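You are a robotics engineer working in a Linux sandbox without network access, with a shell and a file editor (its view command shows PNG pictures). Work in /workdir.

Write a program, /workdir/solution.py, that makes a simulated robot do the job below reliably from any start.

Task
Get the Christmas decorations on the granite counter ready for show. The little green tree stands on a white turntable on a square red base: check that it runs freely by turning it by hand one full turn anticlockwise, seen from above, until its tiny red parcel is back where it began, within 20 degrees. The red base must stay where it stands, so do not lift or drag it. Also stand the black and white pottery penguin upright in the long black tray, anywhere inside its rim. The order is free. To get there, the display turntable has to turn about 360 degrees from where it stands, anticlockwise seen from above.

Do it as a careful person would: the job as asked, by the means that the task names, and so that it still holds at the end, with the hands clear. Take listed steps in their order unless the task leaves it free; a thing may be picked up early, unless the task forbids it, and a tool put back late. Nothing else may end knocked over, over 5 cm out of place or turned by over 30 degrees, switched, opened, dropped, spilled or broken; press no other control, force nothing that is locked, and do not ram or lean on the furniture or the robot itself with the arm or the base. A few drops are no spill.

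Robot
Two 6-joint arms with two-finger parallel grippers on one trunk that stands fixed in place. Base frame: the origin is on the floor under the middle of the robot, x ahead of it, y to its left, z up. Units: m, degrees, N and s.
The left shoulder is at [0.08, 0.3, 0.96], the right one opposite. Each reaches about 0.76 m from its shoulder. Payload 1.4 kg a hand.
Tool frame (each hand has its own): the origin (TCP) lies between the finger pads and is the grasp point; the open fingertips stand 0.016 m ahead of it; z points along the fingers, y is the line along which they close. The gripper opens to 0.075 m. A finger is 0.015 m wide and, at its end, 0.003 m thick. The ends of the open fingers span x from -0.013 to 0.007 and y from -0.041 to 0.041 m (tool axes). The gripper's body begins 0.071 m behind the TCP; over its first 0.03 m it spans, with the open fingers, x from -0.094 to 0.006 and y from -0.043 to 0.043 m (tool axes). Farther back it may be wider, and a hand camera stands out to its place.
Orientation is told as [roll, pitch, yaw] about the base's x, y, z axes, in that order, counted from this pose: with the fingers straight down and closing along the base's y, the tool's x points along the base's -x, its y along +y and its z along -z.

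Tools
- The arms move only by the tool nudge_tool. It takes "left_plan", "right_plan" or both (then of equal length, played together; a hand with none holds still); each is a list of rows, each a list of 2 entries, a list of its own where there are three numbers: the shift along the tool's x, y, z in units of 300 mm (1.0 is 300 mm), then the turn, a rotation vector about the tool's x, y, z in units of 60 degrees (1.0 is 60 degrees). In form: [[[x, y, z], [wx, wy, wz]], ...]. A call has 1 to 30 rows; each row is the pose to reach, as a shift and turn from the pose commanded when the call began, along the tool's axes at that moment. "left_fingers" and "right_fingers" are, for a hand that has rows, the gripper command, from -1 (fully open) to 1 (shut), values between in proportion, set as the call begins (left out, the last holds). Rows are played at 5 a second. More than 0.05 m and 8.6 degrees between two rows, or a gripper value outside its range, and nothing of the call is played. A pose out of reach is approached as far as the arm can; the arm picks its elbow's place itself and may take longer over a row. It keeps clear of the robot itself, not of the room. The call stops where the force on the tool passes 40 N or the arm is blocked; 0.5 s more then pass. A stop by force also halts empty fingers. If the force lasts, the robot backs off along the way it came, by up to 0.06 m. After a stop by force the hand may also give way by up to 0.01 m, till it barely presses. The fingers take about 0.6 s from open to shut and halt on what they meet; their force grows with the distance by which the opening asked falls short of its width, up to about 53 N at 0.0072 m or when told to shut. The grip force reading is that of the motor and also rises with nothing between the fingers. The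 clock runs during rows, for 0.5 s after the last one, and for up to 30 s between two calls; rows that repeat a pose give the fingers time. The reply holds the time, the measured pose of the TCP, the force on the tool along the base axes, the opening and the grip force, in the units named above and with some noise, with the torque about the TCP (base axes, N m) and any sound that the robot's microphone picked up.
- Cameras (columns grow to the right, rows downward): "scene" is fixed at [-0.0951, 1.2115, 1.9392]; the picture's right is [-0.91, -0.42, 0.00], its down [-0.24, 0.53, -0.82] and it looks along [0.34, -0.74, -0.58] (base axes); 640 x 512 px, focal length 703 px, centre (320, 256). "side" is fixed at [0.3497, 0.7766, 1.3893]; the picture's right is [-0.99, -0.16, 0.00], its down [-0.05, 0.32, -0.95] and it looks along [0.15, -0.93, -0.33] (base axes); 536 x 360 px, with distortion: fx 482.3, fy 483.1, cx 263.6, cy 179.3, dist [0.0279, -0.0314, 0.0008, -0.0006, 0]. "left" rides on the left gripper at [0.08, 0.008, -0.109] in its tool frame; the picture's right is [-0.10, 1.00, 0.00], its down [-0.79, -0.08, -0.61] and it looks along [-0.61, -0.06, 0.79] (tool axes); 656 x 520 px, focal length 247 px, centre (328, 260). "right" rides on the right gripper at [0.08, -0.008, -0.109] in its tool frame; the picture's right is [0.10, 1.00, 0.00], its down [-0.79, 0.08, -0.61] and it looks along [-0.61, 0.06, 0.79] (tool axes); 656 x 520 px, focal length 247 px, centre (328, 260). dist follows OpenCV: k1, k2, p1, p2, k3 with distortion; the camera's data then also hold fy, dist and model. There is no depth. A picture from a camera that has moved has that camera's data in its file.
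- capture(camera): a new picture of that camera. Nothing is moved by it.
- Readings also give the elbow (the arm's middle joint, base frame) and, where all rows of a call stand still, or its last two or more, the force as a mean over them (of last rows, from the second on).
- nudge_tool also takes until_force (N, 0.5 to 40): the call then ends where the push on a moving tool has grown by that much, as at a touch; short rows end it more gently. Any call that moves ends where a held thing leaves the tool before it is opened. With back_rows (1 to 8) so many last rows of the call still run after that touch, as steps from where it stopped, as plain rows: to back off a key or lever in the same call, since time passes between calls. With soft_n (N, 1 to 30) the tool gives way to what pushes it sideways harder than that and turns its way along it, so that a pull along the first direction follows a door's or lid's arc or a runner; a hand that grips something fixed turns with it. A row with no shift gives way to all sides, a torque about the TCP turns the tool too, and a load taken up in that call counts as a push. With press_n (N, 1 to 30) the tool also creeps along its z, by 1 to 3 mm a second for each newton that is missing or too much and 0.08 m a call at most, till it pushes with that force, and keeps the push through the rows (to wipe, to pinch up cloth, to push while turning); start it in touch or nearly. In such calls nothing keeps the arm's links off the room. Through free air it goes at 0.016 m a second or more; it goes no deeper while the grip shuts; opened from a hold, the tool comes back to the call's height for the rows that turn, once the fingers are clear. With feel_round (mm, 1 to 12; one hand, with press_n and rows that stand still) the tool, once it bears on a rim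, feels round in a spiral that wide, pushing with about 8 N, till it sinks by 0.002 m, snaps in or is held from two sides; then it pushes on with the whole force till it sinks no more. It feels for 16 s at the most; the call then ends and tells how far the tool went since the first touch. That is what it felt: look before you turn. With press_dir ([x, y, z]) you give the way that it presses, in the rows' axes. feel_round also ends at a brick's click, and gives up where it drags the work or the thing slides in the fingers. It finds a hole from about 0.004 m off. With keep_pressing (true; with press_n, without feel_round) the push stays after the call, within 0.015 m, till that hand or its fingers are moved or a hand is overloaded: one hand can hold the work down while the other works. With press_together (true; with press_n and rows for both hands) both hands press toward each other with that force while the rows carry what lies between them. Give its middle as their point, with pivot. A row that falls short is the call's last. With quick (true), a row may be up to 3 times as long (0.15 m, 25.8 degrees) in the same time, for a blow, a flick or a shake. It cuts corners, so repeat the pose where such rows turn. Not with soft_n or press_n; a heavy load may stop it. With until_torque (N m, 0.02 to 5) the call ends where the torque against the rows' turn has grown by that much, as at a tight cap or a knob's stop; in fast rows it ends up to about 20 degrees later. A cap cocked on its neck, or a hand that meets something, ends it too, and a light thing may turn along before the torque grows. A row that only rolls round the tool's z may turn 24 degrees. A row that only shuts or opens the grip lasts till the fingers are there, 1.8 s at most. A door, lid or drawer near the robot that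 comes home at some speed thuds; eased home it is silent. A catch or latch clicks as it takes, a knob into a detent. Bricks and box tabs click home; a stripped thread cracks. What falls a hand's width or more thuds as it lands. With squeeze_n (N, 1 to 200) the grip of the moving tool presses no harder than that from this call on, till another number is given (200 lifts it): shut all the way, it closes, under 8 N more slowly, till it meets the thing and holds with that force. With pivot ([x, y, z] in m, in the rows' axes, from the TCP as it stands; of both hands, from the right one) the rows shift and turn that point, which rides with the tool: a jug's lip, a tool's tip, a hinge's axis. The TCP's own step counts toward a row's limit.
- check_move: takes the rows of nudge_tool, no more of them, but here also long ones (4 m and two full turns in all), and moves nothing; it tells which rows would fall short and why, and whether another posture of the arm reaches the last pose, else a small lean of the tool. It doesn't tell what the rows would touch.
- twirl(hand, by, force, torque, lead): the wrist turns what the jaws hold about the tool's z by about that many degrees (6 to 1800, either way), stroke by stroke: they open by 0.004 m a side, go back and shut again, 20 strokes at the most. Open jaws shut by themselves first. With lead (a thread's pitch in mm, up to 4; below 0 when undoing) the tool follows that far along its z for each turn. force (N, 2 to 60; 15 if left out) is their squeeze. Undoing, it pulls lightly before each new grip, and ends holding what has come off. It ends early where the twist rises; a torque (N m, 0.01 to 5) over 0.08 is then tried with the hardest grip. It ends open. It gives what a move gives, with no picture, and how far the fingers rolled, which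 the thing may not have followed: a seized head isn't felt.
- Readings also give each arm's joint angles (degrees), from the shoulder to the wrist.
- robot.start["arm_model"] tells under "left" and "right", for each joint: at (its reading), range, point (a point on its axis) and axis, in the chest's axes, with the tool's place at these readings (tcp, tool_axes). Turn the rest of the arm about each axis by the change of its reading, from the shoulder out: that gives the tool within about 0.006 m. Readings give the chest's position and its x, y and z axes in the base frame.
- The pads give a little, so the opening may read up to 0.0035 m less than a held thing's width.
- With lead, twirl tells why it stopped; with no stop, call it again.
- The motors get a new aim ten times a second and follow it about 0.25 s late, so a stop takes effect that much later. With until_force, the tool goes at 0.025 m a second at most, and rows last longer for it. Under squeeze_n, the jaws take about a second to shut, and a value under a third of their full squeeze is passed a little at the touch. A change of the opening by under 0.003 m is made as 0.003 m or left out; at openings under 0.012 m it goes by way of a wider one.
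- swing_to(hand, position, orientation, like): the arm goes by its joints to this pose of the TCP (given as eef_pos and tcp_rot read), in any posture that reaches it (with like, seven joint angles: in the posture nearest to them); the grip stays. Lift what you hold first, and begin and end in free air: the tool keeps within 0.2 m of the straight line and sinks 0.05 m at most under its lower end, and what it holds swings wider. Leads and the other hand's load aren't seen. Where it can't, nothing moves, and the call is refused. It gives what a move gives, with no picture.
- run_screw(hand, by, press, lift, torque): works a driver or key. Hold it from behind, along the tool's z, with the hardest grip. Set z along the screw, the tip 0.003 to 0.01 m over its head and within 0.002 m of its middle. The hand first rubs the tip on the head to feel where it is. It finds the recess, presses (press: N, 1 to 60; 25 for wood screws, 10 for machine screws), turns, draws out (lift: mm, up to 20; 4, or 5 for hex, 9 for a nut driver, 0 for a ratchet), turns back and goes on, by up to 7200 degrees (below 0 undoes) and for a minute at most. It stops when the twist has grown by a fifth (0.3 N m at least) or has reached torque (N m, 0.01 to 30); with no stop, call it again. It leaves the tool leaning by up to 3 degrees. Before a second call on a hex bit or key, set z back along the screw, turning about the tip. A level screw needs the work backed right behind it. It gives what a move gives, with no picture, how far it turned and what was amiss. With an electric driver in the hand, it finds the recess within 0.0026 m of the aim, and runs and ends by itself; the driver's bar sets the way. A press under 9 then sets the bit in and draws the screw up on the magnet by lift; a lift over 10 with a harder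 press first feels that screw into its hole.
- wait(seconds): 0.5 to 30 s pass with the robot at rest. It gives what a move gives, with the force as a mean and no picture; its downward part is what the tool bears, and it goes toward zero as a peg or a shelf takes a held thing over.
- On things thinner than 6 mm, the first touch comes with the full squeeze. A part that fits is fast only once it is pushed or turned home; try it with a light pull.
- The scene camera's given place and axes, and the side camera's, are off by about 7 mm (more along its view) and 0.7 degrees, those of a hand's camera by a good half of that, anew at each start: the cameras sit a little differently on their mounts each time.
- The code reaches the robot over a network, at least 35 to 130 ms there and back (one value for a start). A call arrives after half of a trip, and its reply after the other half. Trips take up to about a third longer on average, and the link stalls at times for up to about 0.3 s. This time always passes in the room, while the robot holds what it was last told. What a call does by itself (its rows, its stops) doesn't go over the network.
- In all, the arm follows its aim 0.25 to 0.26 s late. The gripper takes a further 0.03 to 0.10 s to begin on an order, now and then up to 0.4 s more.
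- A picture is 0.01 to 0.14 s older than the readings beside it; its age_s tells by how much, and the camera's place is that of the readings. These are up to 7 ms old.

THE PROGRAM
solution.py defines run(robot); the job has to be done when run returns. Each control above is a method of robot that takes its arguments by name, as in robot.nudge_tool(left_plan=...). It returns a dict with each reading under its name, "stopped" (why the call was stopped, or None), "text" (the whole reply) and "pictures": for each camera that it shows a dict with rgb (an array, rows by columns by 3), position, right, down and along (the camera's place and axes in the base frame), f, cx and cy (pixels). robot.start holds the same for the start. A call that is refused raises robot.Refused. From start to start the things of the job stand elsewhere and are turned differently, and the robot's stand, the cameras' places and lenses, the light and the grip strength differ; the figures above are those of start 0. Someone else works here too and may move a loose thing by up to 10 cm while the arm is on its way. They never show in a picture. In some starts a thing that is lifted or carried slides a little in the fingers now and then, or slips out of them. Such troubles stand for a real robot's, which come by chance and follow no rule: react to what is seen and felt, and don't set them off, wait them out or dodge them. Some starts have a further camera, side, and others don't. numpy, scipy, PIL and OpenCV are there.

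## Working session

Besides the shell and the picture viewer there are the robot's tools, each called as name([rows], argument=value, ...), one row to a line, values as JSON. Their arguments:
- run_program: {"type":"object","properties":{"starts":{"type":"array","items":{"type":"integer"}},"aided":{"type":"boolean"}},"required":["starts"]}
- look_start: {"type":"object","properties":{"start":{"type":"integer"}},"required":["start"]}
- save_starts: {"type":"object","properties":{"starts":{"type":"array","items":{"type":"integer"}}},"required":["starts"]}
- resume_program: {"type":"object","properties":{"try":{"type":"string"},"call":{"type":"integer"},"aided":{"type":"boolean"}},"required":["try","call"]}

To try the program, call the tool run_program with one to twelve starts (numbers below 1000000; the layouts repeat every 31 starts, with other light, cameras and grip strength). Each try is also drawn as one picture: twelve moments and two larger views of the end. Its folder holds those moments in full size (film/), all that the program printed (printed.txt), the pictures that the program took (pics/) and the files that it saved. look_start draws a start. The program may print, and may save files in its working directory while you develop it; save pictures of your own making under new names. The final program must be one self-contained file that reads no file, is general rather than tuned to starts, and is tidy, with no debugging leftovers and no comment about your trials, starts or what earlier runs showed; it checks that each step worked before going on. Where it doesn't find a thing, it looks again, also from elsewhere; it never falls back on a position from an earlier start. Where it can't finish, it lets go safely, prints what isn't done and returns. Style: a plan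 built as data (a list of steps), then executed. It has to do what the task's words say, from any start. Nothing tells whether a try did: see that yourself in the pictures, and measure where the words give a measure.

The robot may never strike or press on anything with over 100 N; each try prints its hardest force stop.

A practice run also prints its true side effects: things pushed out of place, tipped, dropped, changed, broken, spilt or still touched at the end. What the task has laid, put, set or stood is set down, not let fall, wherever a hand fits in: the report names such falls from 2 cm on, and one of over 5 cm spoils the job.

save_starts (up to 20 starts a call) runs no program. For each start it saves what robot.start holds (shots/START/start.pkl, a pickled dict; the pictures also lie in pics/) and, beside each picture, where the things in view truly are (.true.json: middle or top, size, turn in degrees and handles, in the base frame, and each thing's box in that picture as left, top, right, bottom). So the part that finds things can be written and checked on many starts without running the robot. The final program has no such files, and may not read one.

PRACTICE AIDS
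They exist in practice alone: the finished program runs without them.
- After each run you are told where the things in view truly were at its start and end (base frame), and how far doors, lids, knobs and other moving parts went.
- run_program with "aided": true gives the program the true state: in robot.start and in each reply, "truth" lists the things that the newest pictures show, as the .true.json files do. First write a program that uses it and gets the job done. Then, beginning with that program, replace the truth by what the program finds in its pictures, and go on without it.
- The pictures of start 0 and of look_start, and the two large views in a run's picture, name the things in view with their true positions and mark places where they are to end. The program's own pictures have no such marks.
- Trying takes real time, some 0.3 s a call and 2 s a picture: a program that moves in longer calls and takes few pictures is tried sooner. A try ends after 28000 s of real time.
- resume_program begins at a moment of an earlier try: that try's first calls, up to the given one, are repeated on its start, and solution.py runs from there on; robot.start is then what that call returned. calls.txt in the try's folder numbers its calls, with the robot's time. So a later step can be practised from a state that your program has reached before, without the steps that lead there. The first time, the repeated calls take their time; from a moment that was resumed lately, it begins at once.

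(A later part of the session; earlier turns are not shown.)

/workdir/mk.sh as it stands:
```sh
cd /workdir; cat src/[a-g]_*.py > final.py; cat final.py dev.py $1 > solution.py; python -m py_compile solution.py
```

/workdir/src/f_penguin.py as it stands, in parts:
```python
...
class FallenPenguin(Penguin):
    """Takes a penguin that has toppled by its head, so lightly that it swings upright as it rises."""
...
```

```bash
cd /workdir; cat src/d_arm.py src/e_turn.py; cat dev.py x20.py xx.py x15.py; cat lg.sh
```

```text
# ---------------------------------------------------------------- the arms

FULL_OPENING = 0.075
JOINTS = [0, 1, 3, 4, 5, 6]     # the readings that belong to the six joints
STRAIGHTEST_ELBOW = 30          # any straighter, and the hand's height is poorly controlled
FRICTION = np.array([0.2, 0.85, 0.75, 0.6, 0.45, 0.3])     # by how much each soft joint trails its aim
LOOKOUT_DIP = 41                # shows the counter's front edge, with the fingertips above anything on it
CLOSE = 0.025                   # how far a thing may seem to shift between two looks from close by


class Arm:
    """One arm with its gripper and camera. `aim` is the pose last commanded, `tool` the one read."""

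    def __init__(self, cell, side):
        self.cell, self.side = cell, side
        model = cell.readings["arm_model"][side]
        chest = np.array(cell.readings["chest position"])
        self.rest_joints = np.array(model["at"])[JOINTS]
        self.limits = np.array(model["range"])[JOINTS].T
        self.pivots = np.array(model["point"])[JOINTS] + chest
        self.axes = normalised(np.array(model["axis"])[JOINTS])
        self.rest_tool = Pose(np.array(model["tcp"]) + chest,
                              Rotation.from_matrix(np.array(model["tool_axes"]).T).as_matrix())
        self.aim = self.tool
        self.mount = calibrate(cell.readings["pictures"][side], self.tool, self.opening)

    @property
    def tool(self):
        return Pose(np.array(self.reading("eef_pos")), tool_axes(self.reading("tcp_rot")))

    @property
    def opening(self):
        return self.reading("width")

    @property
    def joints(self):
        return np.array(self.reading("joint angles"))[JOINTS]

    def reading(self, name):
        return self.cell.readings[f"{self.side}_{name}"]

    def azimuth_to(self, point):
        return bearing(point - self.pivots[0])

    def chain(self, joints):
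        """The tool's pose at these joint angles, and a point on each joint's axis and its direction."""
        link, pivots, axes = Pose(np.zeros(3), np.eye(3)), [], []
        for pivot, axis, R in zip(self.pivots, self.axes, turn(self.axes * np.radians(joints - self.rest_joints)[:, None])):
            pivots.append(link.to_base(pivot))
            axes.append(link.R @ axis)
            link = Pose(link.to_base(pivot - R @ pivot), link.R @ R)
        return link.carrying(self.rest_tool), np.array(pivots), np.array(axes)

    def solve(self, pose):
        """Joint angles that reach the pose, or None."""
        joints = np.array([0.0, 40, 80, 0, 90, 0])
        for _ in range(40):
            tool, pivots, axes = self.chain(joints)
            error = np.r_[pose.p - tool.p, 0.2 * turn_between(tool.R, pose.R)]
            if np.linalg.norm(error) < 4e-4:
                return joints
            slope = np.hstack([np.cross(axes, tool.p - pivots), 0.2 * axes]).T
            step = np.degrees(np.linalg.solve(slope.T @ slope + 1e-4 * np.eye(6), slope.T @ error))
            joints = np.clip(joints + step * min(1, 20 / np.abs(step).max()), *self.limits)
        return None

    def postures(self, poses):
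        postures = [self.solve(pose) for pose in poses]
        if any(joints is None for joints in postures):
            raise Trouble(f"the {self.side} arm can't reach where it has to go")
        return postures

    def reaches(self, *poses):
        return all(joints is not None and joints[2] > STRAIGHTEST_ELBOW for joints in map(self.solve, poses))

    def within_reach(self, pose, limit=0.03):
        """The pose, drawn toward the shoulder by a little if it has to be."""
        for back in np.linspace(0, limit, 16):
            nearer = pose.shifted(-back * heading(self.azimuth_to(pose.p)))
            if self.reaches(nearer):
                return nearer
        return pose

    def move(self, *waypoints, opening=None, pace=0.03, **options):
        """Go straight through the waypoints, by at most `pace` a row and gently enough not to set the links swinging."""
        path = [self.aim]
        for goal in waypoints:
            start = path[-1]
            path += [start.toward(goal, share) for share in np.linspace(0, 1, int(start.distance(goal) / 0.01) + 2)[1:]]
        turns = np.abs(np.diff([self.joints, *self.postures(path[1:])], axis=0)).max(1)
        way = np.cumsum([0] + [max(a.distance(b), PER_DEGREE * angle, 1e-6) for a, b, angle in zip(path, path[1:], turns)])
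        if opening is not None:
            options[self.side + "_fingers"] = float(max(1 - 2 * opening / FULL_OPENING, -1))
        calls = int(np.ceil(way[-1] / pace / 25))
        speeds = np.r_[np.convolve(np.ones(int(np.ceil(way[-1] / pace / calls))), np.ones(5)), 0]
        for call in range(calls):
            marks = np.interp((call + np.cumsum(speeds) / speeds.sum()) * way[-1] / calls, way, np.arange(len(path)))
            self.play([path[int(mark)].toward(path[int(np.ceil(mark))], mark % 1) for mark in marks], options)

    def play(self, poses, options):
        rows = [[(self.aim.to_local(pose.p) / 0.3).tolist(),
                 (np.degrees(self.aim.R.T @ turn_between(self.aim.R, pose.R)) / 60).tolist()] for pose in poses]
        try:
            self.cell.readings = self.cell.robot.nudge_tool(**{self.side + "_plan": rows}, **options)
        except self.cell.robot.Refused as refusal:
            raise Trouble(f"a move was refused: {refusal}")
        stopped = self.cell.readings["stopped"]
        self.aim = self.tool if stopped else poses[-1]
        if stopped or np.linalg.norm(self.tool.p - self.aim.p) > 0.09:
            raise Trouble(f"the {self.side} arm fell short ({stopped or 'held back'})")

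    def steer(self, *waypoints, sag=0, **options):
        """Like move, but each joint's aim leads it by as much as friction and a load will hold it back."""
        postures, aims = [self.joints, *self.postures(map(self.within_reach, waypoints))], []
        for here, there in zip(postures, postures[1:]):
            lead = FRICTION * np.clip(2 * (there - here), -1, 1) - sag
            aims += [self.chain(joints + lead)[0] for joints in (here, there)]
        self.move(*aims, **options)

    def set_fingers(self, opening, **options):
        self.move(self.aim, opening=opening, **options)

    def look(self):
        tool, finger = self.tool, FINGER + [0, self.opening / 2, 0]
        picture = self.cell.robot.capture(camera=self.side)["pictures"][self.side]
        return View(picture, tool.carrying(self.mount),
                    [tool.to_base(solid) for solid in (finger, finger * [1, -1, 1], GRIPPER_BODY)])

    def look_at(self, thing, expected, within):
        """A new view and the thing's pose in it, which has to be near the one expected."""
        view = self.look()
        pose = follow(view, thing, expected) if within <= CLOSE else None
        pose = pose or find(view, thing, expected.p, within)
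        middle = thing.anchor[2] * UP
        if pose is None or np.linalg.norm(pose.to_base(middle) - expected.to_base(middle)) > within:
            raise Trouble(f"the {thing.name} is no longer where it stood")
        return view, pose


class Cell:
    """The robot, its newest readings, and the places from which its hands look over the counter."""

    def __init__(self, robot):
        self.robot, self.readings = robot, robot.start
        self.left, self.right = Arm(self, "left"), Arm(self, "right")
        self.raised = set()

    def parking(self, arm):
        return Pose(np.array([0.31, 0.27 if arm is self.left else -0.21, 1.0]), pointing(0, 80))

    def lookouts(self, arm):
        places = {"left": [(0.38, 0.24, 1.15, -5), (0.40, 0.12, 1.17, -20), (0.40, 0.30, 1.12, 10)],
                  "right": [(0.38, -0.17, 1.15, 12), (0.40, -0.05, 1.17, 25), (0.41, -0.18, 1.12, 0)]}
        return [Pose(np.array(place[:3]), pointing(place[3], LOOKOUT_DIP)) for place in places[arm.side]]

    def bring(self, arm, pose, opening=0):
        """Take one hand to a pose high before the counter, with the other out of its way."""
        for other in self.raised - {arm}:
            self.park(other)
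        if arm not in self.raised:
            arm.move(self.parking(arm), opening=0)
            self.raised.add(arm)
        arm.move(pose, opening=opening)

    def park(self, arm):
        arm.move(self.lookouts(arm)[0], self.parking(arm))
        self.raised.discard(arm)

    def park_all(self):
        for arm in list(self.raised):
            self.park(arm)

    def views(self, arms, first=()):
        for arm in arms:
            for lookout in [*first, *self.lookouts(arm)]:
                self.bring(arm, lookout)
                yield arm.look()

    def seek(self, things, arms, first=()):
        """Look from one place after another till one picture shows all the things."""
        for view in self.views(arms, first):
            poses = [find(view, thing) for thing in things]
            if None not in poses:
                return view, poses
        raise Trouble("can't find the " + " and the ".join(thing.name for thing in things))


# ---------------------------------------------------------------- turning the turntable

class Turntable:
    """Pinches the tree's top tier lightly and swings the hand round it, as often as a full turn takes."""

    TIER_RADIUS, TIER_HEIGHT = CONES[-1][:2]
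    SQUEEZE = 10
    TOLERANCE = 5

    def __init__(self, cell):
        self.cell = cell
        self.arm = self.dip = self.span = self.end = None
        self.display = self.stand = self.first_angle = None
        self.turned = 0.0

    def pose(self, azimuth, back=0.0):
        """The tool's pose with the tier between the pads, or that far back from it."""
        R = self.display.R @ pointing(azimuth - bearing(self.display.R[:, 0]), self.dip)
        return Pose(self.display.to_base(self.TIER_HEIGHT * UP) - back * R[:, 2], R)

    def before_tree(self, back):
        return self.arm.within_reach(self.pose(self.end, back))

    def swing(self, tool, angle, display_at_end):
        """Go round the tree, which the arm's readings put in a slightly different place from each side."""
        around = self.display.inverse().carrying(tool)
        shares = np.linspace(0, 1, int(abs(angle) / 5) + 2)[1:]
        discs = [self.display.toward(display_at_end, share).spun(share * angle) for share in shares]
        self.arm.steer(*[disc.carrying(around) for disc in discs])

    def adopt(self, display):
        """Keep the frame of the square base turned the same way from one sighting to the next."""
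        before = 0 if self.display is None else bearing(self.display.R[:, 0])
        self.display = display.spun(90 * round((before - bearing(display.R[:, 0])) / 90))

    def look(self, within=CLOSE):
        view, display = self.arm.look_at(DISPLAY, self.display, within)
        self.adopt(display)
        return view

    def find_display(self):
        _, (display,) = self.cell.seek([DISPLAY], [self.cell.left, self.cell.right])
        self.adopt(display)
        arms = [self.cell.left, self.cell.right][::1 if display.p[1] > 0 else -1]
        for self.dip, self.span in ((35, 76), (30, 76), (30, 63), (26, 63), (22, 63), (15, 47)):
            for self.arm in arms:
                middle = self.arm.azimuth_to(display.p)
                self.end = middle + self.span / 2
                if self.arm.reaches(*[self.pose(azimuth).shifted(0.026 * heading(middle))
                                      for azimuth in (self.end - self.span, self.end)]):
                    return
        raise Trouble("the turntable is out of reach")

    def reach_tree(self):
        self.cell.bring(self.arm, self.before_tree(0.13), FULL_OPENING)
        self.look(within=0.06)
        self.arm.move(self.before_tree(0.055))
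        self.look()
        self.arm.move(self.pose(self.end), pace=0.012)
        self.measure(0)
        self.stand = self.display

    def measure(self, expected):
        """Update how far the disc has turned; `expected` is the change since the last measure."""
        self.turned += expected
        angle = parcel_angle(self.look(), self.display)
        if angle is None:
            self.arm.move(self.before_tree(0.055))
            angle = parcel_angle(self.look(), self.display)
            self.arm.move(self.pose(self.end), pace=0.012)
        if angle is None:
            raise Trouble("can't make out the parcels")
        if self.first_angle is None:
            self.first_angle = angle
        self.turned += wrap(angle - self.first_angle - self.turned)

    def pinch(self):
        """Shut the fingers on the tier from both sides alike, so that the light base isn't pushed."""
        arm = self.arm
        self.look()
        aside = arm.tool.to_local(self.display.to_base(self.TIER_HEIGHT * UP))[1]
        if abs(aside) > 0.002:
            arm.move(arm.aim.shifted(aside * arm.aim.R[:, 1]))
        arm.set_fingers(0, squeeze_n=self.SQUEEZE)
        if abs(arm.opening - 2 * self.TIER_RADIUS) > 0.012:
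            raise Trouble("the fingers have missed the tree's top tier")
        self.look()

    def stroke(self, angle):
        """Swing back with open fingers, pinch, and swing forward by the angle."""
        self.swing(self.pose(self.end), -angle, self.display)
        self.pinch()
        self.swing(self.arm.tool, angle, self.stand)
        self.arm.set_fingers(FULL_OPENING)
        self.measure(angle)

    def turn_round(self):
        for _ in range(12):
            remaining = 360 - self.turned
            if abs(remaining) < self.TOLERANCE:
                return
            self.stroke(max(remaining / np.ceil(abs(remaining) / self.span), -8))
        raise Trouble(f"the turntable has turned by {self.turned:.0f} degrees")

    def check_base(self):
        shift = np.linalg.norm((self.display.p - self.stand.p)[:2])
        print(f"The turntable has turned by {self.turned:.0f} degrees, and its base has shifted by {1000 * shift:.0f} mm.")

    def withdraw(self):
        if self.arm in self.cell.raised:
            self.arm.set_fingers(FULL_OPENING)
            self.arm.steer(self.arm.tool.shifted(0.045 * UP - 0.08 * heading(bearing(self.arm.tool.R[:, 2]))), pace=0.015)
        self.cell.park_all()




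# ---- development logging (not part of the final program)
import pickle, builtins, traceback
np.set_printoptions(precision=4,suppress=True,linewidth=200)
_f=open('out.txt','w'); _LOG=[]; _TRUTH={}
def dbg(*a): builtins.print(*a,file=_f,flush=True)
def print(*a): dbg('>>>',*a); builtins.print(*a)
def _step():
    return '/'.join(f.name for f in traceback.extract_stack() if f.name in dir(Turntable)+dir(Penguin)+dir(Cell) and not f.name.startswith('_'))
class _Proxy:
    def __init__(s,r): s._r=r; s.start=r.start; s.Refused=r.Refused; s.n=0
    def __getattr__(s,k):
        def call(**kw):
            r=getattr(s._r,k)(**kw); s.n+=1; s.last=r
            for t in r.get('truth') or []: _TRUTH[t['name']]=t
            return r
        return call
_play=Arm.play
def _logplay(self,poses,options):
    try: _play(self,poses,options)
    finally:
        r=self.cell.readings; h=self.side; T=self.tool; A=poses[-1]
        dbg(f"#{self.cell.robot.n} t={r['t']} {_step()} {h[0]} at {T.p} dip {np.degrees(np.arcsin(-T.R[2,2])):.0f} az {bearing(T.R[:,2]):.0f} lag {((T.p-A.p)*1000).round(1)} {np.degrees(turn_between(A.R,T.R)).round(1)} F {r[h+'_wrist_force']} w {r[h+'_width']} g {r[h+'_grasp_force']} el {r[h+'_joint angles'][3]}",r['stopped'] or '',*[l for l in r['text'].split('\n') if 'sound' in l or 'heard' in l])
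Arm.play=_logplay
_look=Arm.look
def _loglook(self):
    v=_look(self); v.arm=self
    _LOG.append((_step(),self.side,dict(self.cell.readings,**self.cell.robot.last),self.cell.robot.n)); return v
Arm.look=_loglook
def _logged(fn,name):
    def g(view,thing,*a,**k):
        p=fn(view,thing,*a,**k); T=_TRUTH.get({'tree display':'turning tree display','penguin':'pottery penguin','tray':'long black tray'}.get(thing.name),{})
        s=f"    {name} {thing.name}: "
        if p is None: s+='NONE'
        else:
            s+=f"{p.p} tilt {np.degrees(np.arccos(p.R[2,2])):.0f} q {fit(view,thing,p,(2,)).quality:.2f} l {likeness_at(view,thing,p):.2f}"
            if thing is PENGUIN: s+=f" yaw {wrap(bearing(p.R[:,0])+90):.0f} head in tool {((view.arm.tool.to_local(p.to_base(HEAD)))*1000).round(1)}"
            if thing is DISPLAY: s+=f" tier in tool {((view.arm.tool.to_local(p.to_base([0,0,.1276])))*1000).round(1)}"
        dbg(s,'| true',T.get('centre'),T.get('yaw'),T.get('tilt')); return p
    return g
find=_logged(find,'find'); follow=_logged(follow,'follow')
_measure=Turntable.measure
def _logmeasure(self,*a):
    _measure(self,*a); dbg(f"    TURNED {self.turned:.1f} true",_TRUTH.get('display turntable',{}).get('now'),'base',_TRUTH.get('turning tree display',{}).get('centre'),_TRUTH.get('turning tree display',{}).get('tilt'))
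Turntable.measure=_logmeasure
_move=Arm.move
_run=run
def run(robot):
    pickle.dump(robot.start,open('start.pkl','wb'))
    try: _run(_Proxy(robot))
    finally: pickle.dump(_LOG,open('log.pkl','wb'))
_choose=Penguin.choose_grasp
def _logchoose(self,*a):
    if not _choose(self,*a): dbg('    NO GRASP',self.penguin.p); return False
    g=self.grasp; P=self.neighbours.get(POST.name)
    dbg(f"    GRASP {self.arm.side} az {g.azimuth:.0f} dip {g.dip} roll {g.roll} short {g.short} gaps {(1000*np.array([x[1:] for x in self.gaps(g)])).round().T.ravel()} sides {g.sides} penguin {self.penguin.p} yaw {bearing(self.penguin.R[:,0])+90:.0f} place {self.place(g)} post",P and (self.tray.squared().carrying(P[1]).p-self.penguin.p).round(3))
    return True
Penguin.choose_grasp=_logchoose

_track=track
def track(view,thing,expected,within):
    T=_TRUTH.get('pottery penguin',{})
    try: p=_track(view,thing,expected,within)
    except Trouble: dbg('    track NONE'); raise
    dbg(f"    track c {p.to_base([0,0,.06])} moved {(1000*(p.to_base(HEAD)-expected.to_base(HEAD))).round()} axis {bearing(p.R[:,2]):.0f} tilt {np.degrees(np.arccos(p.R[2,2])):.0f} q {fit(view,thing,p,(2,)).quality:.2f} head in tool {((view.arm.tool.to_local(p.to_base(HEAD)))*1000).round(1)} | true",T.get('centre'),T.get('tilt')); return p
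_lying=lying_by
def lying_by(view,tray):
    p=_lying(view,tray); T=_TRUTH.get('pottery penguin',{})
    dbg('    lying NONE' if p is None else f"    lying c {p.to_base([0,0,.06])} axis {bearing(p.R[:,2]):.0f} tilt {np.degrees(np.arccos(p.R[2,2])):.0f} q {fit(view,FALLEN_PENGUIN,p,(2,)).quality:.2f}",'| true',T.get('centre'),T.get('tilt')); return p
_hang=FallenPenguin.hanging
def _loghang(self,*a):
    h=_hang(self,*a); i=self.arm.tool.inverse().carrying(h.pose); T=_TRUTH.get('pottery penguin',{})
    dbg(f"    HANG dip {np.degrees(np.arctan2(-i.R[2, 2], -i.R[0, 2])):.0f} q {h.quality:.2f} tilt {np.degrees(np.arccos(h.pose.R[2,2])):.0f} head {(1000*i.to_base(HEAD)).round()} | true",T.get('centre'),T.get('tilt')); return h
FallenPenguin.hanging=_loghang


import re,glob
def resumed(robot):
    t=robot.start['t']
    def same(d):
        s=pickle.load(open(f"/workdir/runs/{d}/start.pkl",'rb'))
        return np.allclose(s['arm_model']['left']['tcp'],robot.start.get('arm_model',s['arm_model'])['left']['tcp'])
    ds=[l.split() for l in open('/workdir/resume_from.txt') if l.strip()]
    d=min(ds,key=lambda w:abs(float(w[1])-t))[0] if len(ds)>1 else ds[0][0]
    dbg('RESUMED',d,t)
    class R: start=pickle.load(open(f"/workdir/runs/{d}/start.pkl",'rb'))
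    cell=Cell(R); cell.robot=robot; cell.readings=robot.start; pickle.dump(R.start,open('start.pkl','wb'))
    for a in (cell.left,cell.right):
        a.aim=a.tool
        ls=[m for m in (re.match(r'#\d+ t=(\S+) \S* %s at .* lag \[(.*?)\] \[(.*?)\].*'%a.side[0],l) for l in open(f'/workdir/runs/{d}/out.txt')) if m and float(m[1])<=t+.01]
        if ls and 'stopped' not in ls[-1][0]:
            m=ls[-1]; a.aim=Pose(a.tool.p-np.array(m[2].split(),float)/1000,turn(-np.radians(np.array(m[3].split(),float)))@a.tool.R)
        if not open(f'/workdir/runs/{d}/out.txt').read():
            aim=a.tool; cell.readings=robot.swing_to(hand=a.side,position=a.reading('eef_pos'),orientation=a.reading('tcp_rot'),like=a.reading('joint angles')); a.aim=aim
        if a.tool.p[2]>1.02: cell.raised.add(a)
    return cell
def _run(robot):
    cell=resumed(robot); job=make_plan(cell)[3]
    for _ in range(2):
        ok=attempt(job.steps); attempt([job.back_off])
        if ok: break
    dbg('TRUTH',_TRUTH.get('pottery penguin'))


import re,glob
def resumed(robot):
    t=robot.start['t']
    def same(d):
        s=pickle.load(open(f"/workdir/runs/{d}/start.pkl",'rb'))
        return np.allclose(s['arm_model']['left']['tcp'],robot.start.get('arm_model',s['arm_model'])['left']['tcp'])
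    ds=[l.split() for l in open('/workdir/resume_from.txt') if l.strip()]
    d=min(ds,key=lambda w:abs(float(w[1])-t))[0] if len(ds)>1 else ds[0][0]
    dbg('RESUMED',d,t)
    class R: start=pickle.load(open(f"/workdir/runs/{d}/start.pkl",'rb'))
    cell=Cell(R); cell.robot=robot; cell.readings=robot.start; pickle.dump(R.start,open('start.pkl','wb'))
    for a in (cell.left,cell.right):
        a.aim=a.tool
        ls=[m for m in (re.match(r'#\d+ t=(\S+) \S* %s at .* lag \[(.*?)\] \[(.*?)\].*'%a.side[0],l) for l in open(f'/workdir/runs/{d}/out.txt')) if m and float(m[1])<=t+.01]
        if ls and 'stopped' not in ls[-1][0]:
            m=ls[-1]; a.aim=Pose(a.tool.p-np.array(m[2].split(),float)/1000,turn(-np.radians(np.array(m[3].split(),float)))@a.tool.R)
        if not open(f'/workdir/runs/{d}/out.txt').read():
            aim=a.tool; cell.readings=robot.swing_to(hand=a.side,position=a.reading('eef_pos'),orientation=a.reading('tcp_rot'),like=a.reading('joint angles')); a.aim=aim
        if a.tool.p[2]>1.02: cell.raised.add(a)
    return cell
_plan=make_plan; _main=_run; _Cell=Cell; ROUNDS=4
def make_plan(cell): return _plan(cell)[1:]
def _run(robot):
    global Cell
    cell=resumed(robot); Cell=lambda r: cell
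    class _C: pass
    try: _main(robot)
    finally: dbg('TRUTH',_TRUTH.get('pottery penguin'))
def _step():
    return '/'.join(f.name for f in traceback.extract_stack() if f.name in dir(Turntable)+dir(Penguin)+dir(_Cell) and not f.name.startswith('_'))


def _topple(self):
    """dev only: knock the penguin over to have something to practise on"""
    arm=self.arm; rng=np.random.default_rng(int(1e4*abs(arm.tool.p[1]))+int(self.cell.readings['t']*10))
    mode=rng.integers(0,4); az=self.grasp.azimuth
    arm.set_fingers(0.075); self.in_hand=None; t=arm.tool
    if mode<2:
        s=1 if mode else -1
        arm.move(t.shifted(0.006*UP+0.075*heading(az+s*rng.uniform(80,100))),pace=0.02)
    else:
        arm.move(t.shifted(0.01*UP-0.05*heading(az)),pace=0.02); arm.set_fingers(0.02)
        arm.move(arm.within_reach(t.shifted(0.01*UP+0.035*heading(az+rng.uniform(-20,20)))),pace=0.02)
    arm.move(arm.within_reach(arm.aim.shifted(0.05*UP-0.04*heading(az)),0.1)); self.close_by=False
    dbg('TOPPLE mode',mode)
def _tour(self):
    for arm in (self.cell.right,self.cell.left):
        for L in self.cell.lookouts(arm):
            self.cell.bring(arm,L); arm.look()
    dbg('TRUTH',_TRUTH.get('pottery penguin'))
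Penguin.topple=_topple; Penguin.tour=_tour
_plan=make_plan
def make_plan(cell):
    j=_plan(cell)[1]; p=j.steps[0].__self__
    return [j._replace(steps=j.steps[:7]+[p.topple,p.tour],tries=2)]
cut -c1-${2:-235} runs/$1/out.txt | grep -v "bring \|park\|find tray\|post:\|tree display"
```

```bash
cd /workdir; sh mk.sh x20.py; for a in "040_start234 60.5" "053_start11 102.8" "053_start3 109.7"; do set -- $a; echo $1; grep -n " $2" runs/$1/calls.txt | head -3; tail -2 runs/$1/calls.txt; done; ls runs | tail -30; grep -l RESUMED runs/*/out.txt | xargs grep -H "RESUMED\|TRUTH" | cut -c1-220 | tail -50
```

```text
040_start234
20:20 60.5 s nudge_tool
68 184.2 s capture
69 189.4 s nudge_tool
053_start11
45:45 102.8 s nudge_tool
44 99.1 s capture
45 102.8 s nudge_tool
053_start3
45:45 109.7 s nudge_tool
44 106.0 s capture
45 109.7 s nudge_tool
100_start301
100_start302
100_start303
100_start304
100_start305
100_start306
100_start307
100_start308
100_start309
100_start310
100_start311
100_start312
101_start305
102_start305
103_start313
103_start314
103_start315
103_start316
103_start317
103_start318
103_start319
103_start320
103_start321
103_start322
103_start323
103_start324
105_start324
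106_start318
107_start324
108_start318
runs/075_start88/out.txt:TRUTH None
runs/076_start6/out.txt:RESUMED 020_start6 55.2
runs/076_start6/out.txt:TRUTH None
runs/077_start254/out.txt:RESUMED 073_start254 158.1
runs/077_start254/out.txt:TRUTH None
runs/078_start6/out.txt:RESUMED 020_start6 55.2
runs/078_start6/out.txt:TRUTH None
runs/079_start88/out.txt:RESUMED 036_start88 51.4
runs/079_start88/out.txt:TRUTH None
runs/080_start262/out.txt:RESUMED 073_start262 191.5
runs/080_start262/out.txt:TRUTH None
runs/081_start262/out.txt:RESUMED 073_start262 191.5
runs/081_start262/out.txt:TRUTH None
runs/083_start1013/out.txt:RESUMED 082_start1013 59.6
runs/083_start1013/out.txt:TRUTH {'name': 'pottery penguin', 'centre': [0.823, -0.146, 0.994], 'size': [0.082, 0.067, 0.121], 'yaw': 25.0, 'tilt': 0, 'foot_top_z': [0.934, 1.055]}
runs/084_start1013/out.txt:RESUMED 082_start1013 59.6
runs/084_start1013/out.txt:TRUTH {'name': 'pottery penguin', 'centre': [0.606, -0.162, 0.998], 'size': [0.082, 0.067, 0.121], 'yaw': 19.0, 'tilt': 0, 'foot_top_z': [0.938, 1.059]}
runs/085_start243/out.txt:RESUMED 046_start243 230.2
runs/085_start243/out.txt:TRUTH None
runs/086_start6/out.txt:RESUMED 020_start6 55.2
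runs/086_start6/out.txt:TRUTH None
runs/087_start6/out.txt:RESUMED 020_start6 55.2
runs/087_start6/out.txt:TRUTH {'name': 'pottery penguin', 'centre': [0.546, 0.039, 0.998], 'size': [0.082, 0.067, 0.121], 'yaw': -141.0, 'tilt': 0, 'foot_top_z': [0.938, 1.059]}
runs/088_start1013/out.txt:RESUMED 082_start1013 59.6
runs/088_start1013/out.txt:TRUTH {'name': 'pottery penguin', 'centre': [0.602, -0.176, 0.998], 'size': [0.082, 0.067, 0.121], 'yaw': 16.0, 'tilt': 0, 'foot_top_z': [0.938, 1.059]}
runs/089_start243/out.txt:RESUMED 046_start243 230.2
runs/089_start243/out.txt:TRUTH {'name': 'pottery penguin', 'centre': [0.595, 0.126, 0.998], 'size': [0.082, 0.067, 0.121], 'yaw': -154.0, 'tilt': 0, 'foot_top_z': [0.938, 1.059]}
runs/090_start88/out.txt:RESUMED 036_start88 51.4
runs/090_start88/out.txt:TRUTH {'name': 'pottery penguin', 'centre': [0.597, 0.052, 0.998], 'size': [0.082, 0.067, 0.121], 'yaw': -153.0, 'tilt': 0, 'foot_top_z': [0.938, 1.059]}
runs/091_start254/out.txt:RESUMED 073_start254 158.1
runs/091_start254/out.txt:TRUTH {'name': 'pottery penguin', 'centre': [0.546, 0.072, 0.998], 'size': [0.082, 0.067, 0.121], 'yaw': -148.0, 'tilt': 0, 'foot_top_z': [0.938, 1.059]}
runs/092_start1013/out.txt:RESUMED 082_start1013 59.6
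runs/092_start1013/out.txt:TRUTH {'name': 'pottery penguin', 'centre': [0.603, -0.191, 0.998], 'size': [0.082, 0.067, 0.121], 'yaw': 14.0, 'tilt': 0, 'foot_top_z': [0.938, 1.059]}
runs/093_start234/out.txt:RESUMED 040_start234 60.5
runs/093_start234/out.txt:TRUTH {'name': 'pottery penguin', 'centre': [0.546, -0.111, 0.998], 'size': [0.082, 0.067, 0.121], 'yaw': -118.0, 'tilt': 0, 'foot_top_z': [0.938, 1.059]}
runs/094_start11/out.txt:RESUMED 053_start11 102.8
runs/094_start11/out.txt:TRUTH {'name': 'pottery penguin', 'centre': [0.554, -0.131, 0.998], 'size': [0.082, 0.067, 0.121], 'yaw': 127.0, 'tilt': 0, 'foot_top_z': [0.938, 1.059]}
runs/095_start3/out.txt:RESUMED 053_start3 109.7
runs/095_start3/out.txt:TRUTH {'name': 'pottery penguin', 'centre': [0.544, -0.008, 0.998], 'size': [0.082, 0.067, 0.121], 'yaw': -119.0, 'tilt': 0, 'foot_top_z': [0.938, 1.059]}
runs/098_start279/out.txt:RESUMED 097_start279 255.2
runs/098_start279/out.txt:TRUTH {'name': 'pottery penguin', 'centre': [0.54, -0.035, 0.998], 'size': [0.082, 0.067, 0.121], 'yaw': 104.0, 'tilt': 0, 'foot_top_z': [0.938, 1.059]}
runs/102_start305/out.txt:RESUMED 100_start305 196.7
runs/102_start305/out.txt:TRUTH {'name': 'pottery penguin', 'centre': [0.804, 0.046, 0.994], 'size': [0.082, 0.067, 0.121], 'yaw': -141.0, 'tilt': 0, 'foot_top_z': [0.934, 1.055]}
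runs/105_start324/out.txt:RESUMED 103_start324 198.2
runs/105_start324/out.txt:TRUTH {'name': 'pottery penguin', 'centre': [0.775, -0.004, 0.994], 'size': [0.082, 0.067, 0.121], 'yaw': 68.0, 'tilt': 0, 'foot_top_z': [0.934, 1.055]}
runs/106_start318/out.txt:RESUMED 103_start318 173.2
runs/106_start318/out.txt:TRUTH {'name': 'pottery penguin', 'centre': [0.508, -0.118, 0.974], 'size': [0.082, 0.067, 0.121], 'yaw': 79.0, 'tilt': 85, 'foot_top_z': [0.916, 1.032]}
runs/107_start324/out.txt:RESUMED 105_start324 375.6
runs/108_start318/out.txt:RESUMED 106_start318 445.3
runs/108_start318/out.txt:TRUTH {'name': 'pottery penguin', 'centre': [0.667, -0.062, 0.963], 'size': [0.082, 0.067, 0.121], 'yaw': 134.0, 'tilt': 99, 'foot_top_z': [0.906, 1.02]}
```

resume_program(try="040_start234", call=20, aided=true)

```text
start 234: the program ran to its end; ended at 200 s after 32 calls; force stops 0; side effects: none; picture: runs/109_start234/film.png
truly, at the start (base frame, m): display turntable middle [0.55, 0.177, 1.014], turned to 0.0 degrees (shut 0.0, open 360.0); pottery penguin middle [0.648, -0.118, 0.994], turned -120.0 degrees; black tray top [0.55, -0.137, 0.938], turned -90.0 degrees; turning display switch middle [0.545, 0.241, 0.958], slid to 0.0 (shut 0.0, open 0.01); turning tree display middle [0.55, 0.178, 0.959], turned -90.0 degrees; long black tray middle [0.55, -0.137, 0.945], turned -90.0 degrees; large pine cone middle [0.395, -0.585, 1.011], turned -90.0 degrees; tall cookie tin middle [0.6, 0.423, 1.048], turned -90.0 degrees; left christmas stocking middle [0.212, -0.538, 0.558], its own corners [[0.249, -0.442, 0.457], [0.196, -0.58, 0.342], [0.167, -0.652, 0.735], [0.212, -0.538, 0.821]], 20% lying open; cookie tin lid middle [0.6, 0.423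, 1.155], turned -90.0 degrees; near cupboard left door middle [0.493, 0.398, 0.509], turned to 0.0 degrees (shut 0.0, open 88.0)
truly, at the end (base frame, m): display turntable middle [0.55, 0.177, 1.014], turned to 0.0 degrees (shut 0.0, open 360.0); pottery penguin middle [0.542, -0.114, 0.998], turned -113.0 degrees; black tray top [0.55, -0.137, 0.938], turned -90.0 degrees; turning display switch middle [0.545, 0.241, 0.958], slid to 0.0 (shut 0.0, open 0.01); long black tray middle [0.55, -0.137, 0.945], turned -90.0 degrees; turning tree display middle [0.55, 0.178, 0.959], turned -90.0 degrees; tall cookie tin middle [0.6, 0.423, 1.048], turned -90.0 degrees; large pine cone middle [0.395, -0.585, 1.011], turned -90.0 degrees; cookie tin lid middle [0.6, 0.423, 1.155], turned -90.0 degrees; near cupboard left door middle [0.493, 0.398, 0.509], turned to 0.0 degrees (shut 0.0, open 88.0)
truly, parts that move: display turntable turns from 0 (shut) to 360 (open) degrees: 0 at the start, 0 to 0 on the way, 0 at the end; turning display switch slides from 0 (shut) to 10 (open) mm: 0 at the start, 0 to 0 on the way, 0 at the end; near cupboard left door turns from 0 (shut) to 88 (open) degrees: 0 at the start, 0 to 0 on the way, 0 at the end
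The penguin stands in the tray, 7 mm from its middle line.
```

resume_program(try="053_start11", call=45, aided=true)

```text
start 11: the program ran to its end; ended at 239 s after 33 calls; force stops 0; side effects: none; picture: runs/110_start11/film.png
truly, at the start (base frame, m): display turntable middle [0.55, 0.069, 1.014], turned to 0.0 degrees (shut 0.0, open 360.0); pottery penguin middle [0.673, -0.154, 0.994], turned -163.0 degrees; black tray top [0.55, -0.245, 0.938], turned -90.0 degrees; long black tray middle [0.55, -0.245, 0.945], turned -90.0 degrees; turning display switch middle [0.545, 0.133, 0.958], slid to 0.0 (shut 0.0, open 0.01); tall cookie tin middle [0.6, 0.315, 1.048], turned -90.0 degrees; turning tree display middle [0.55, 0.07, 0.959], turned -90.0 degrees; left stocking holder middle [0.245, -0.69, 0.893], turned -90.0 degrees; cookie tin lid middle [0.6, 0.315, 1.155], turned -90.0 degrees; stocking loop middle [0.21, -0.691, 0.844], turned -91.0 degrees; near cupboard right door middle [0.493, -0.27, 0.509], turned to 0.0 degrees (shut 0.0, open 88.0); near cupboard left door middle [0.493, 0.248, 0.509], turned to 0.0 degrees (shut 0.0, open 88.0)
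truly, at the end (base frame, m): display turntable middle [0.55, 0.069, 1.014], turned to 0.0 degrees (shut 0.0, open 360.0); pottery penguin middle [0.554, -0.133, 0.998], turned 153.0 degrees; black tray top [0.55, -0.245, 0.938], turned -90.0 degrees; long black tray middle [0.55, -0.245, 0.945], turned -90.0 degrees; turning display switch middle [0.545, 0.133, 0.958], slid to 0.0 (shut 0.0, open 0.01); tall cookie tin middle [0.6, 0.315, 1.048], turned -90.0 degrees; turning tree display middle [0.55, 0.07, 0.959], turned -90.0 degrees; cookie tin lid middle [0.6, 0.315, 1.155], turned -90.0 degrees
truly, parts that move: display turntable turns from 0 (shut) to 360 (open) degrees: 0 at the start, 0 to 0 on the way, 0 at the end; turning display switch slides from 0 (shut) to 10 (open) mm: 0 at the start, 0 to 0 on the way, 0 at the end; near cupboard right door turns from 0 (shut) to 88 (open) degrees: 0 at the start, 0 to 0 on the way, 0 at the end; near cupboard left door turns from 0 (shut) to 88 (open) degrees: 0 at the start, 0 to 0 on the way, 0 at the end
The penguin stands in the tray, 1 mm from its middle line.
```

resume_program(try="053_start3", call=45, aided=true)

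```text
start 3: the program ran to its end; ended at 356 s after 60 calls; force stops 0; side effects: none; picture: runs/111_start3/film.png
truly, at the start (base frame, m): display turntable middle [0.55, 0.301, 1.014], turned to 0.0 degrees (shut 0.0, open 360.0); pottery penguin middle [0.669, 0.001, 0.994], turned -107.0 degrees; black tray top [0.55, -0.013, 0.938], turned -90.0 degrees; turning tree display middle [0.55, 0.302, 0.959], turned -90.0 degrees; turning display switch middle [0.545, 0.365, 0.958], slid to 0.0 (shut 0.0, open 0.01); long black tray middle [0.55, -0.013, 0.945], turned -90.0 degrees; left christmas stocking middle [0.212, -0.538, 0.558], its own corners [[0.249, -0.442, 0.457], [0.196, -0.58, 0.342], [0.167, -0.652, 0.735], [0.212, -0.538, 0.821]], 20% lying open; tall cookie tin middle [0.6, 0.547, 1.048], turned -90.0 degrees; near cupboard left door middle [0.493, 0.398, 0.509], turned to 0.0 degrees (shut 0.0, open 88.0)
truly, at the end (base frame, m): display turntable middle [0.55, 0.301, 1.014], turned to 0.0 degrees (shut 0.0, open 360.0); pottery penguin middle [0.54, -0.011, 0.998], turned -126.0 degrees; black tray top [0.55, -0.013, 0.938], turned -90.0 degrees; turning tree display middle [0.55, 0.302, 0.959], turned -90.0 degrees; turning display switch middle [0.545, 0.365, 0.958], slid to 0.0 (shut 0.0, open 0.01); long black tray middle [0.55, -0.013, 0.945], turned -90.0 degrees; tall cookie tin middle [0.6, 0.547, 1.048], turned -90.0 degrees; cookie tin lid middle [0.6, 0.547, 1.155], turned -90.0 degrees
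truly, parts that move: display turntable turns from 0 (shut) to 360 (open) degrees: 0 at the start, 0 to 0 on the way, 0 at the end; turning display switch slides from 0 (shut) to 10 (open) mm: 0 at the start, 0 to 0 on the way, 0 at the end; near cupboard left door turns from 0 (shut) to 88 (open) degrees: 0 at the start, 0 to 0 on the way, 0 at the end
Lift: the left arm fell short (stopped in row 11 (left hand): the held thing left the tool; the commanded pose is now the measured one).
The penguin stands in the tray, 10 mm from its middle line.
```

```bash
cd /workdir; for r in 109_start234 110_start11 111_start3; do echo == $r; grep "HANG\|>>>\|TRUTH" runs/$r/out.txt | cut -c1-200; done; sh lg.sh 111_start3 200 | sed -n 1,70p
```

```text
== 109_start234
    HANG dip 10 q 0.71 tilt 11 head [-0. -0.  5.] | true [0.538, -0.119, 1.047] 11
>>> The penguin stands in the tray, 7 mm from its middle line.
TRUTH {'name': 'pottery penguin', 'centre': [0.542, -0.114, 0.998], 'size': [0.082, 0.067, 0.121], 'yaw': -113.0, 'tilt': 0, 'foot_top_z': [0.938, 1.059]}
== 110_start11
    HANG dip 19 q 0.71 tilt 20 head [2. 1. 6.] | true [0.555, -0.137, 1.047] 20
>>> The penguin stands in the tray, 1 mm from its middle line.
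TRUTH {'name': 'pottery penguin', 'centre': [0.554, -0.133, 0.998], 'size': [0.082, 0.067, 0.121], 'yaw': 153.0, 'tilt': 0, 'foot_top_z': [0.938, 1.059]}
== 111_start3
>>> Lift: the left arm fell short (stopped in row 11 (left hand): the held thing left the tool; the commanded pose is now the measured one).
    HANG dip 17 q 0.78 tilt 17 head [-4. -0. 11.] | true [0.55, -0.004, 1.042] 17
>>> The penguin stands in the tray, 10 mm from its middle line.
TRUTH {'name': 'pottery penguin', 'centre': [0.54, -0.011, 0.998], 'size': [0.082, 0.067, 0.121], 'yaw': -126.0, 'tilt': 0, 'foot_top_z': [0.938, 1.059]}
RESUMED 053_start3 109.7
    lying c [0.5999 0.0016 0.9874] axis 16 tilt 79 q 0.66 | true [0.584, 0.005, 0.977] 81
    GRASP left az -42 dip 35 roll 0 short 0 gaps [  4.  73.  94. -15. 113. 236. 136.  56.] sides (0.026, 0.026) penguin [ 0.5435 -0.015   0.9755] yaw 205 place [0.5549 0.0008 0.9571] post [ 0.148 -0.1
    lying c [0.5841 0.0101 0.963 ] axis 17 tilt 82 q 0.74 | true [0.584, 0.005, 0.977] 81
    GRASP left az -36 dip 47 roll 0 short 0.009 gaps [  4. 120.  68. -15. 119. 244. 108.  57.] sides (0.026, 0.026) penguin [ 0.5275 -0.0077  0.9544] yaw 205 place [0.5518 0.0084 0.9267] post [ 0.117 
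#8 t=170.6 approach l at [0.5655 0.0605 1.0411] dip 47 az -36 lag [-4.2  0.5  1.5] [ 0.5 -0.1 -0.3] F [-6.1, 1.7, -3.6] w 0.0523 g 0.1 el 51.2 
    track c [0.5854 0.0057 0.9679] moved [ 1. -4.  5.] axis 18 tilt 82 q 0.65 head in tool [-3.5 -5.3 98.6] | true [0.584, 0.005, 0.977] 81
#10 t=176.0 approach l at [0.5786 0.0482 1.0264] dip 47 az -36 lag [-1.7  2.6  4. ] [-0.2 -0.6 -0.4] F [-6.5, 2.7, -2.7] w 0.0523 g 0.1 el 45.4 
    track c [0.584  0.0033 0.9685] moved [-1. -3.  1.] axis 17 tilt 82 q 0.61 head in tool [-2.  -4.5 75.5] | true [0.584, 0.005, 0.977] 81
#12 t=181.1 approach l at [0.5962 0.0344 1.0088] dip 46 az -36 lag [0.  2.7 1.6] [-0.2  0.   0. ] F [10.4, -3.5, 3.0] w 0.0523 g 0.0 el 40.2 
    track c [0.5854 0.0037 0.9715] moved [1. 1. 3.] axis 18 tilt 81 q 0.53 head in tool [-2.4 -1.6 45.5] | true [0.584, 0.005, 0.977] 81
#14 t=187.2 reach_head l at [0.6118 0.0208 0.9852] dip 47 az -36 lag [-2.2  2.   4.2] [-0.  -0.1 -0.1] F [-4.5, 1.4, -1.9] w 0.0523 g 0.1 el 32.3 
    track c [0.5864 0.0029 0.9706] moved [ 1. -1. -1.] axis 18 tilt 81 q 0.47 head in tool [-4.9 -1.8 15.3] | true [0.584, 0.005, 0.977] 81
#16 t=194.2 reach_head l at [0.6143 0.0204 0.9866] dip 46 az -35 lag [-0.7  2.3  6.9] [-0.1 -0.3 -0.1] F [-1.0, 1.9, 0.2] w 0.0523 g 0.1 el 30.1 
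    track c [0.5856 0.0033 0.9707] moved [-1.  0. -0.] axis 18 tilt 81 q 0.47 head in tool [-2.   0.2 14.4] | true [0.584, 0.005, 0.977] 81
#18 t=199.5 grip l at [0.6171 0.0181 0.9823] dip 46 az -36 lag [2.1 0.  2.6] [-0.6 -0.7 -0.2] F [-0.6, 1.1, -0.3] w 0.0417 g 7.8 el 31.3 
    follow penguin: [ 0.5303 -0.0154  0.9621] tilt 82 q 0.60 l 0.07 yaw -155 head in tool [-3.2 -0.3  9.4] | true [0.584, 0.004, 0.977] -82.0 81
#20 t=203.2 lift l at [0.6021 0.0116 1.031 ] dip 40 az -29 lag [ 53.7  10.4 -71.4] [-23.2  18.4  12.4] F [1.1, -0.4, 0.5] w 0.0374 g 0.0 el 39.5 stopped in row 11 (left hand): the held thing left the 
>>> Lift: the left arm fell short (stopped in row 11 (left hand): the held thing left the tool; the commanded pose is now the measured one).
#21 t=205.0 withdraw/let_go l at [0.6021 0.0116 1.031 ] dip 40 az -29 lag [0. 0. 0.] [0. 0. 0.] F [-2.5, 1.2, -1.3] w 0.0523 g 0.1 el 39.3 
#22 t=209.5 withdraw/let_go l at [0.5533 0.0472 1.0866] dip 40 az -29 lag [ 0.9 -1.1 -5.7] [0.3 0.8 0.2] F [5.6, -3.5, 3.0] w 0.0523 g 0.0 el 52.6 
    lying c [ 0.6009 -0.0064  0.987 ] axis 15 tilt 79 q 0.67 | true [0.586, -0.004, 0.977] 81
    GRASP left az -36 dip 39 roll 0 short 0.009 gaps [  7. 110.  84. -16. 101. 243. 115.  55.] sides (0.026, 0.026) penguin [ 0.5441 -0.0215  0.9751] yaw 205 place [0.5349 0.0002 0.9697] post [ 0.119 
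    lying c [0.5867 0.0019 0.9624] axis 15 tilt 82 q 0.76 | true [0.586, -0.004, 0.977] 81
    GRASP left az -30 dip 47 roll 0 short 0.009 gaps [  4. 141.  58. -17. 119. 255. 104.  57.] sides (0.026, 0.026) penguin [ 0.5294 -0.0139  0.9541] yaw 203 place [0.552  0.0006 0.9264] post [ 0.116 
#31 t=274.3 approach l at [0.5668 0.0445 1.0431] dip 46 az -30 lag [-2.1  0.3  4.6] [ 0.3 -0.6 -0.2] F [-6.5, 1.8, -3.6] w 0.0523 g 0.0 el 50.1 
    track c [ 0.588  -0.0032  0.9675] moved [ 1. -5.  5.] axis 16 tilt 82 q 0.61 head in tool [-0.  -2.6 99.2] | true [0.586, -0.004, 0.977] 81
#33 t=279.3 approach l at [0.5785 0.0349 1.0252] dip 47 az -30 lag [-1.7  3.6  3.7] [-0.2 -0.6 -0.2] F [-4.1, 2.4, -2.2] w 0.0523 g 0.1 el 45.1 
    track c [ 0.5871 -0.0053  0.9686] moved [-1. -2.  1.] axis 16 tilt 82 q 0.61 head in tool [-2.7 -5.7 75.1] | true [0.586, -0.004, 0.977] 81
#35 t=284.6 approach l at [0.5932 0.0225 1.01  ] dip 47 az -30 lag [-0.3  2.5  5.6] [-0.1 -0.6 -0.1] F [-6.9, 2.8, -2.7] w 0.0523 g 0.2 el 37.7 
    track c [ 0.5876 -0.0056  0.9694] moved [ 1. -1.  1.] axis 16 tilt 82 q 0.56 head in tool [-3.6 -1.6 51.1] | true [0.586, -0.004, 0.977] 81
#37 t=291.1 reach_head l at [0.6144 0.0107 0.9871] dip 46 az -30 lag [0.  1.8 8.7] [-0.4 -0.8 -0.3] F [0.3, 0.3, 1.0] w 0.0523 g 0.1 el 32.0 
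    track c [ 0.5891 -0.0058  0.9702] moved [1. 0. 1.] axis 16 tilt 81 q 0.49 head in tool [-3.4 -0.5 17.7] | true [0.586, -0.005, 0.976] 81
#39 t=298.1 reach_head l at [0.6139 0.0101 0.9805] dip 46 az -30 lag [-1.7  2.   5.1] [-0.  -0.2 -0.2] F [-6.5, 3.6, -1.1] w 0.0523 g 0.0 el 31.9 
    track c [ 0.5869 -0.0047  0.9711] moved [-2.  1.  1.] axis 17 tilt 81 q 0.46 head in tool [-6.4 -2.9 10.3] | true [0.584, -0.003, 0.977] 81
#41 t=304.1 grip l at [0.6167 0.0087 0.9823] dip 46 az -30 lag [1.1 0.6 6.9] [-0.3 -0.7  0. ] F [4.9, -1.6, 3.0] w 0.0413 g 15.4 el 29.9 
    follow penguin: NONE | true [0.584, -0.004, 0.977] -84.0 81
#43 t=310.4 lift l at [ 0.5433 -0.0027  1.0747] dip 37 az -19 lag [ -2.1   1.6 -26.8] [1.9 3.7 0.1] F [4.3, -2.8, -1.4] w 0.0417 g 10.6 el 51.8 
#44 t=312.2 lift l at [ 0.5433 -0.0027  1.0748] dip 37 az -19 lag [ -2.1   1.6 -26.7] [1.9 3.7 0.1] F [3.4, -1.8, -1.1] w 0.0417 g 10.7 el 51.8 
#45 t=317.5 lift l at [ 0.5418 -0.0006  1.0705] dip 20 az -19 lag [ -2.3   2.8 -30.7] [ 3.2  4.5 -0.1] F [5.3, -2.5, -0.3] w 0.0417 g 10.6 el 86.3 
#46 t=322.7 lift l at [0.5402 0.0018 1.0714] dip -0 az -19 lag [ -0.3   2.1 -26. ] [ 2.9  4.3 -0.2] F [2.3, -0.9, -0.3] w 0.0413 g 10.7 el 109.3 
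    HANG dip 17 q 0.78 tilt 17 head [-4. -0. 11.] | true [0.55, -0.004, 1.042] 17
#48 t=327.2 carry/bring_foot l at [ 0.5404 -0.0048  1.0732] dip 16 az -20 lag [ -5.7   3.4 -20.7] [ 2.6  2.6 -0.1] F [-4.9, 3.7, -4.8] w 0.0413 g 10.5 el 91.0 
    follow penguin: [ 0.5517 -0.0085  0.9727] tilt 0 q 0.79 l 0.49 yaw -126 head in tool [-3.5 -0.2 11.1] | true [0.54, -0.01, 1.039] -126.0 1
#50 t=331.0 set_down l at [ 0.5399 -0.0046  1.0376] dip 16 az -19 lag [ -5.8   2.2 -14.8] [ 2.3  2.7 -0.6] F [0.1, 0.0, 0.6] w 0.0413 g 10.2 el 97.2 
#51 t=332.9 set_down/lower l at [ 0.5401 -0.0037  1.0329] dip 16 az -19 lag [ -5.6   3.1 -14.5] [ 2.3  2.7 -0.5] F [-0.2, 0.0, 0.7] w 0.0413 g 10.6 el 98.0 
#52 t=334.7 set_down/lower l at [ 0.5406 -0.0048  1.0328] dip 16 az -20 lag [-5.1  2.  -9.6] [ 1.8  2.  -0.6] F [0.0, -0.4, -0.2] w 0.0413 g 10.8 el 98.8 
#53 t=336.5 set_down/lower l at [ 0.5413 -0.0051  1.0323] dip 15 az -19 lag [-4.4  1.7 -5.1] [ 1.4  1.5 -0.5] F [0.0, -0.8, 1.4] w 0.0413 g 10.2 el 99.3 
#54 t=338.3 set_down/lower l at [ 0.5413 -0.005   1.032 ] dip 15 az -19 lag [ 0.   0.1 -0.3] [-0.  -0.2 -0. ] F [0.1, -0.6, -1.4] w 0.0413 g 11.3 el 99.6 
    follow penguin: [ 0.5504 -0.0084  0.9316] tilt 1 q 0.71 l 0.41 yaw -126 head in tool [-3.5 -0.3 11.7] | true [0.541, -0.01, 0.999] -126.0 1
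#56 t=340.7 let_go l at [ 0.5413 -0.0051  1.0321] dip 15 az -19 lag [ 0.   0.  -0.2] [-0.  -0.2 -0. ] F [0.3, -0.2, -0.6] w 0.0534 g 0.1 el 99.6 
#57 t=344.6 let_go l at [0.4841 0.0155 1.0883] dip 15 az -19 lag [ 3.7 -1.7  0.1] [-0.  -0.3 -0.2] F [3.3, -2.1, 0.2] w 0.0534 g 0.0 el 104.6 
    find penguin: [ 0.5398 -0.0119  0.9164] tilt 5 q 0.81 l 0.65 yaw -127 head in tool [ -23.5 -241.   227.2] | true [0.54, -0.011, 0.998] -126.0 0
>>> The penguin stands in the tray, 10 mm from its middle line.
TRUTH {'name': 'pottery penguin', 'centre': [0.54, -0.011, 0.998], 'size': [0.082, 0.067, 0.121], 'yaw': -126.0, 'tilt': 0, 'foot_top_z': [0.938, 1.059]}
```

```bash
cd /workdir; cat x20.py > x21.py; cat >> x21.py <<'E'
FallenPenguin.SQUEEZE=45
E
sh mk.sh x21.py
```

```text
(no output)
```

resume_program(try="040_start234", call=20, aided=true)

```text
start 234: the program ran to its end; ended at 188 s after 32 calls; force stops 0; side effects: none; picture: runs/112_start234/film.png
truly, at the start (base frame, m): display turntable middle [0.55, 0.177, 1.014], turned to 0.0 degrees (shut 0.0, open 360.0); pottery penguin middle [0.648, -0.118, 0.994], turned -120.0 degrees; black tray top [0.55, -0.137, 0.938], turned -90.0 degrees; turning display switch middle [0.545, 0.241, 0.958], slid to 0.0 (shut 0.0, open 0.01); turning tree display middle [0.55, 0.178, 0.959], turned -90.0 degrees; long black tray middle [0.55, -0.137, 0.945], turned -90.0 degrees; large pine cone middle [0.395, -0.585, 1.011], turned -90.0 degrees; tall cookie tin middle [0.6, 0.423, 1.048], turned -90.0 degrees; left christmas stocking middle [0.212, -0.538, 0.558], its own corners [[0.249, -0.442, 0.457], [0.196, -0.58, 0.342], [0.167, -0.652, 0.735], [0.212, -0.538, 0.821]], 20% lying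 open; cookie tin lid middle [0.6, 0.423, 1.155], turned -90.0 degrees; near cupboard left door middle [0.493, 0.398, 0.509], turned to 0.0 degrees (shut 0.0, open 88.0)
truly, at the end (base frame, m): display turntable middle [0.55, 0.177, 1.014], turned to 0.0 degrees (shut 0.0, open 360.0); pottery penguin middle [0.543, -0.114, 0.998], turned -111.0 degrees; black tray top [0.55, -0.137, 0.938], turned -90.0 degrees; turning display switch middle [0.545, 0.241, 0.958], slid to 0.0 (shut 0.0, open 0.01); long black tray middle [0.55, -0.137, 0.945], turned -90.0 degrees; turning tree display middle [0.55, 0.178, 0.959], turned -90.0 degrees; tall cookie tin middle [0.6, 0.423, 1.048], turned -90.0 degrees; large pine cone middle [0.395, -0.585, 1.011], turned -90.0 degrees; cookie tin lid middle [0.6, 0.423, 1.155], turned -90.0 degrees; near cupboard left door middle [0.493, 0.398, 0.509], turned to 0.0 degrees (shut 0.0, open 88.0)
truly, parts that move: display turntable turns from 0 (shut) to 360 (open) degrees: 0 at the start, 0 to 0 on the way, 0 at the end; turning display switch slides from 0 (shut) to 10 (open) mm: 0 at the start, 0 to 0 on the way, 0 at the end; near cupboard left door turns from 0 (shut) to 88 (open) degrees: 0 at the start, 0 to 0 on the way, 0 at the end
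The penguin stands in the tray, 7 mm from its middle line.
```

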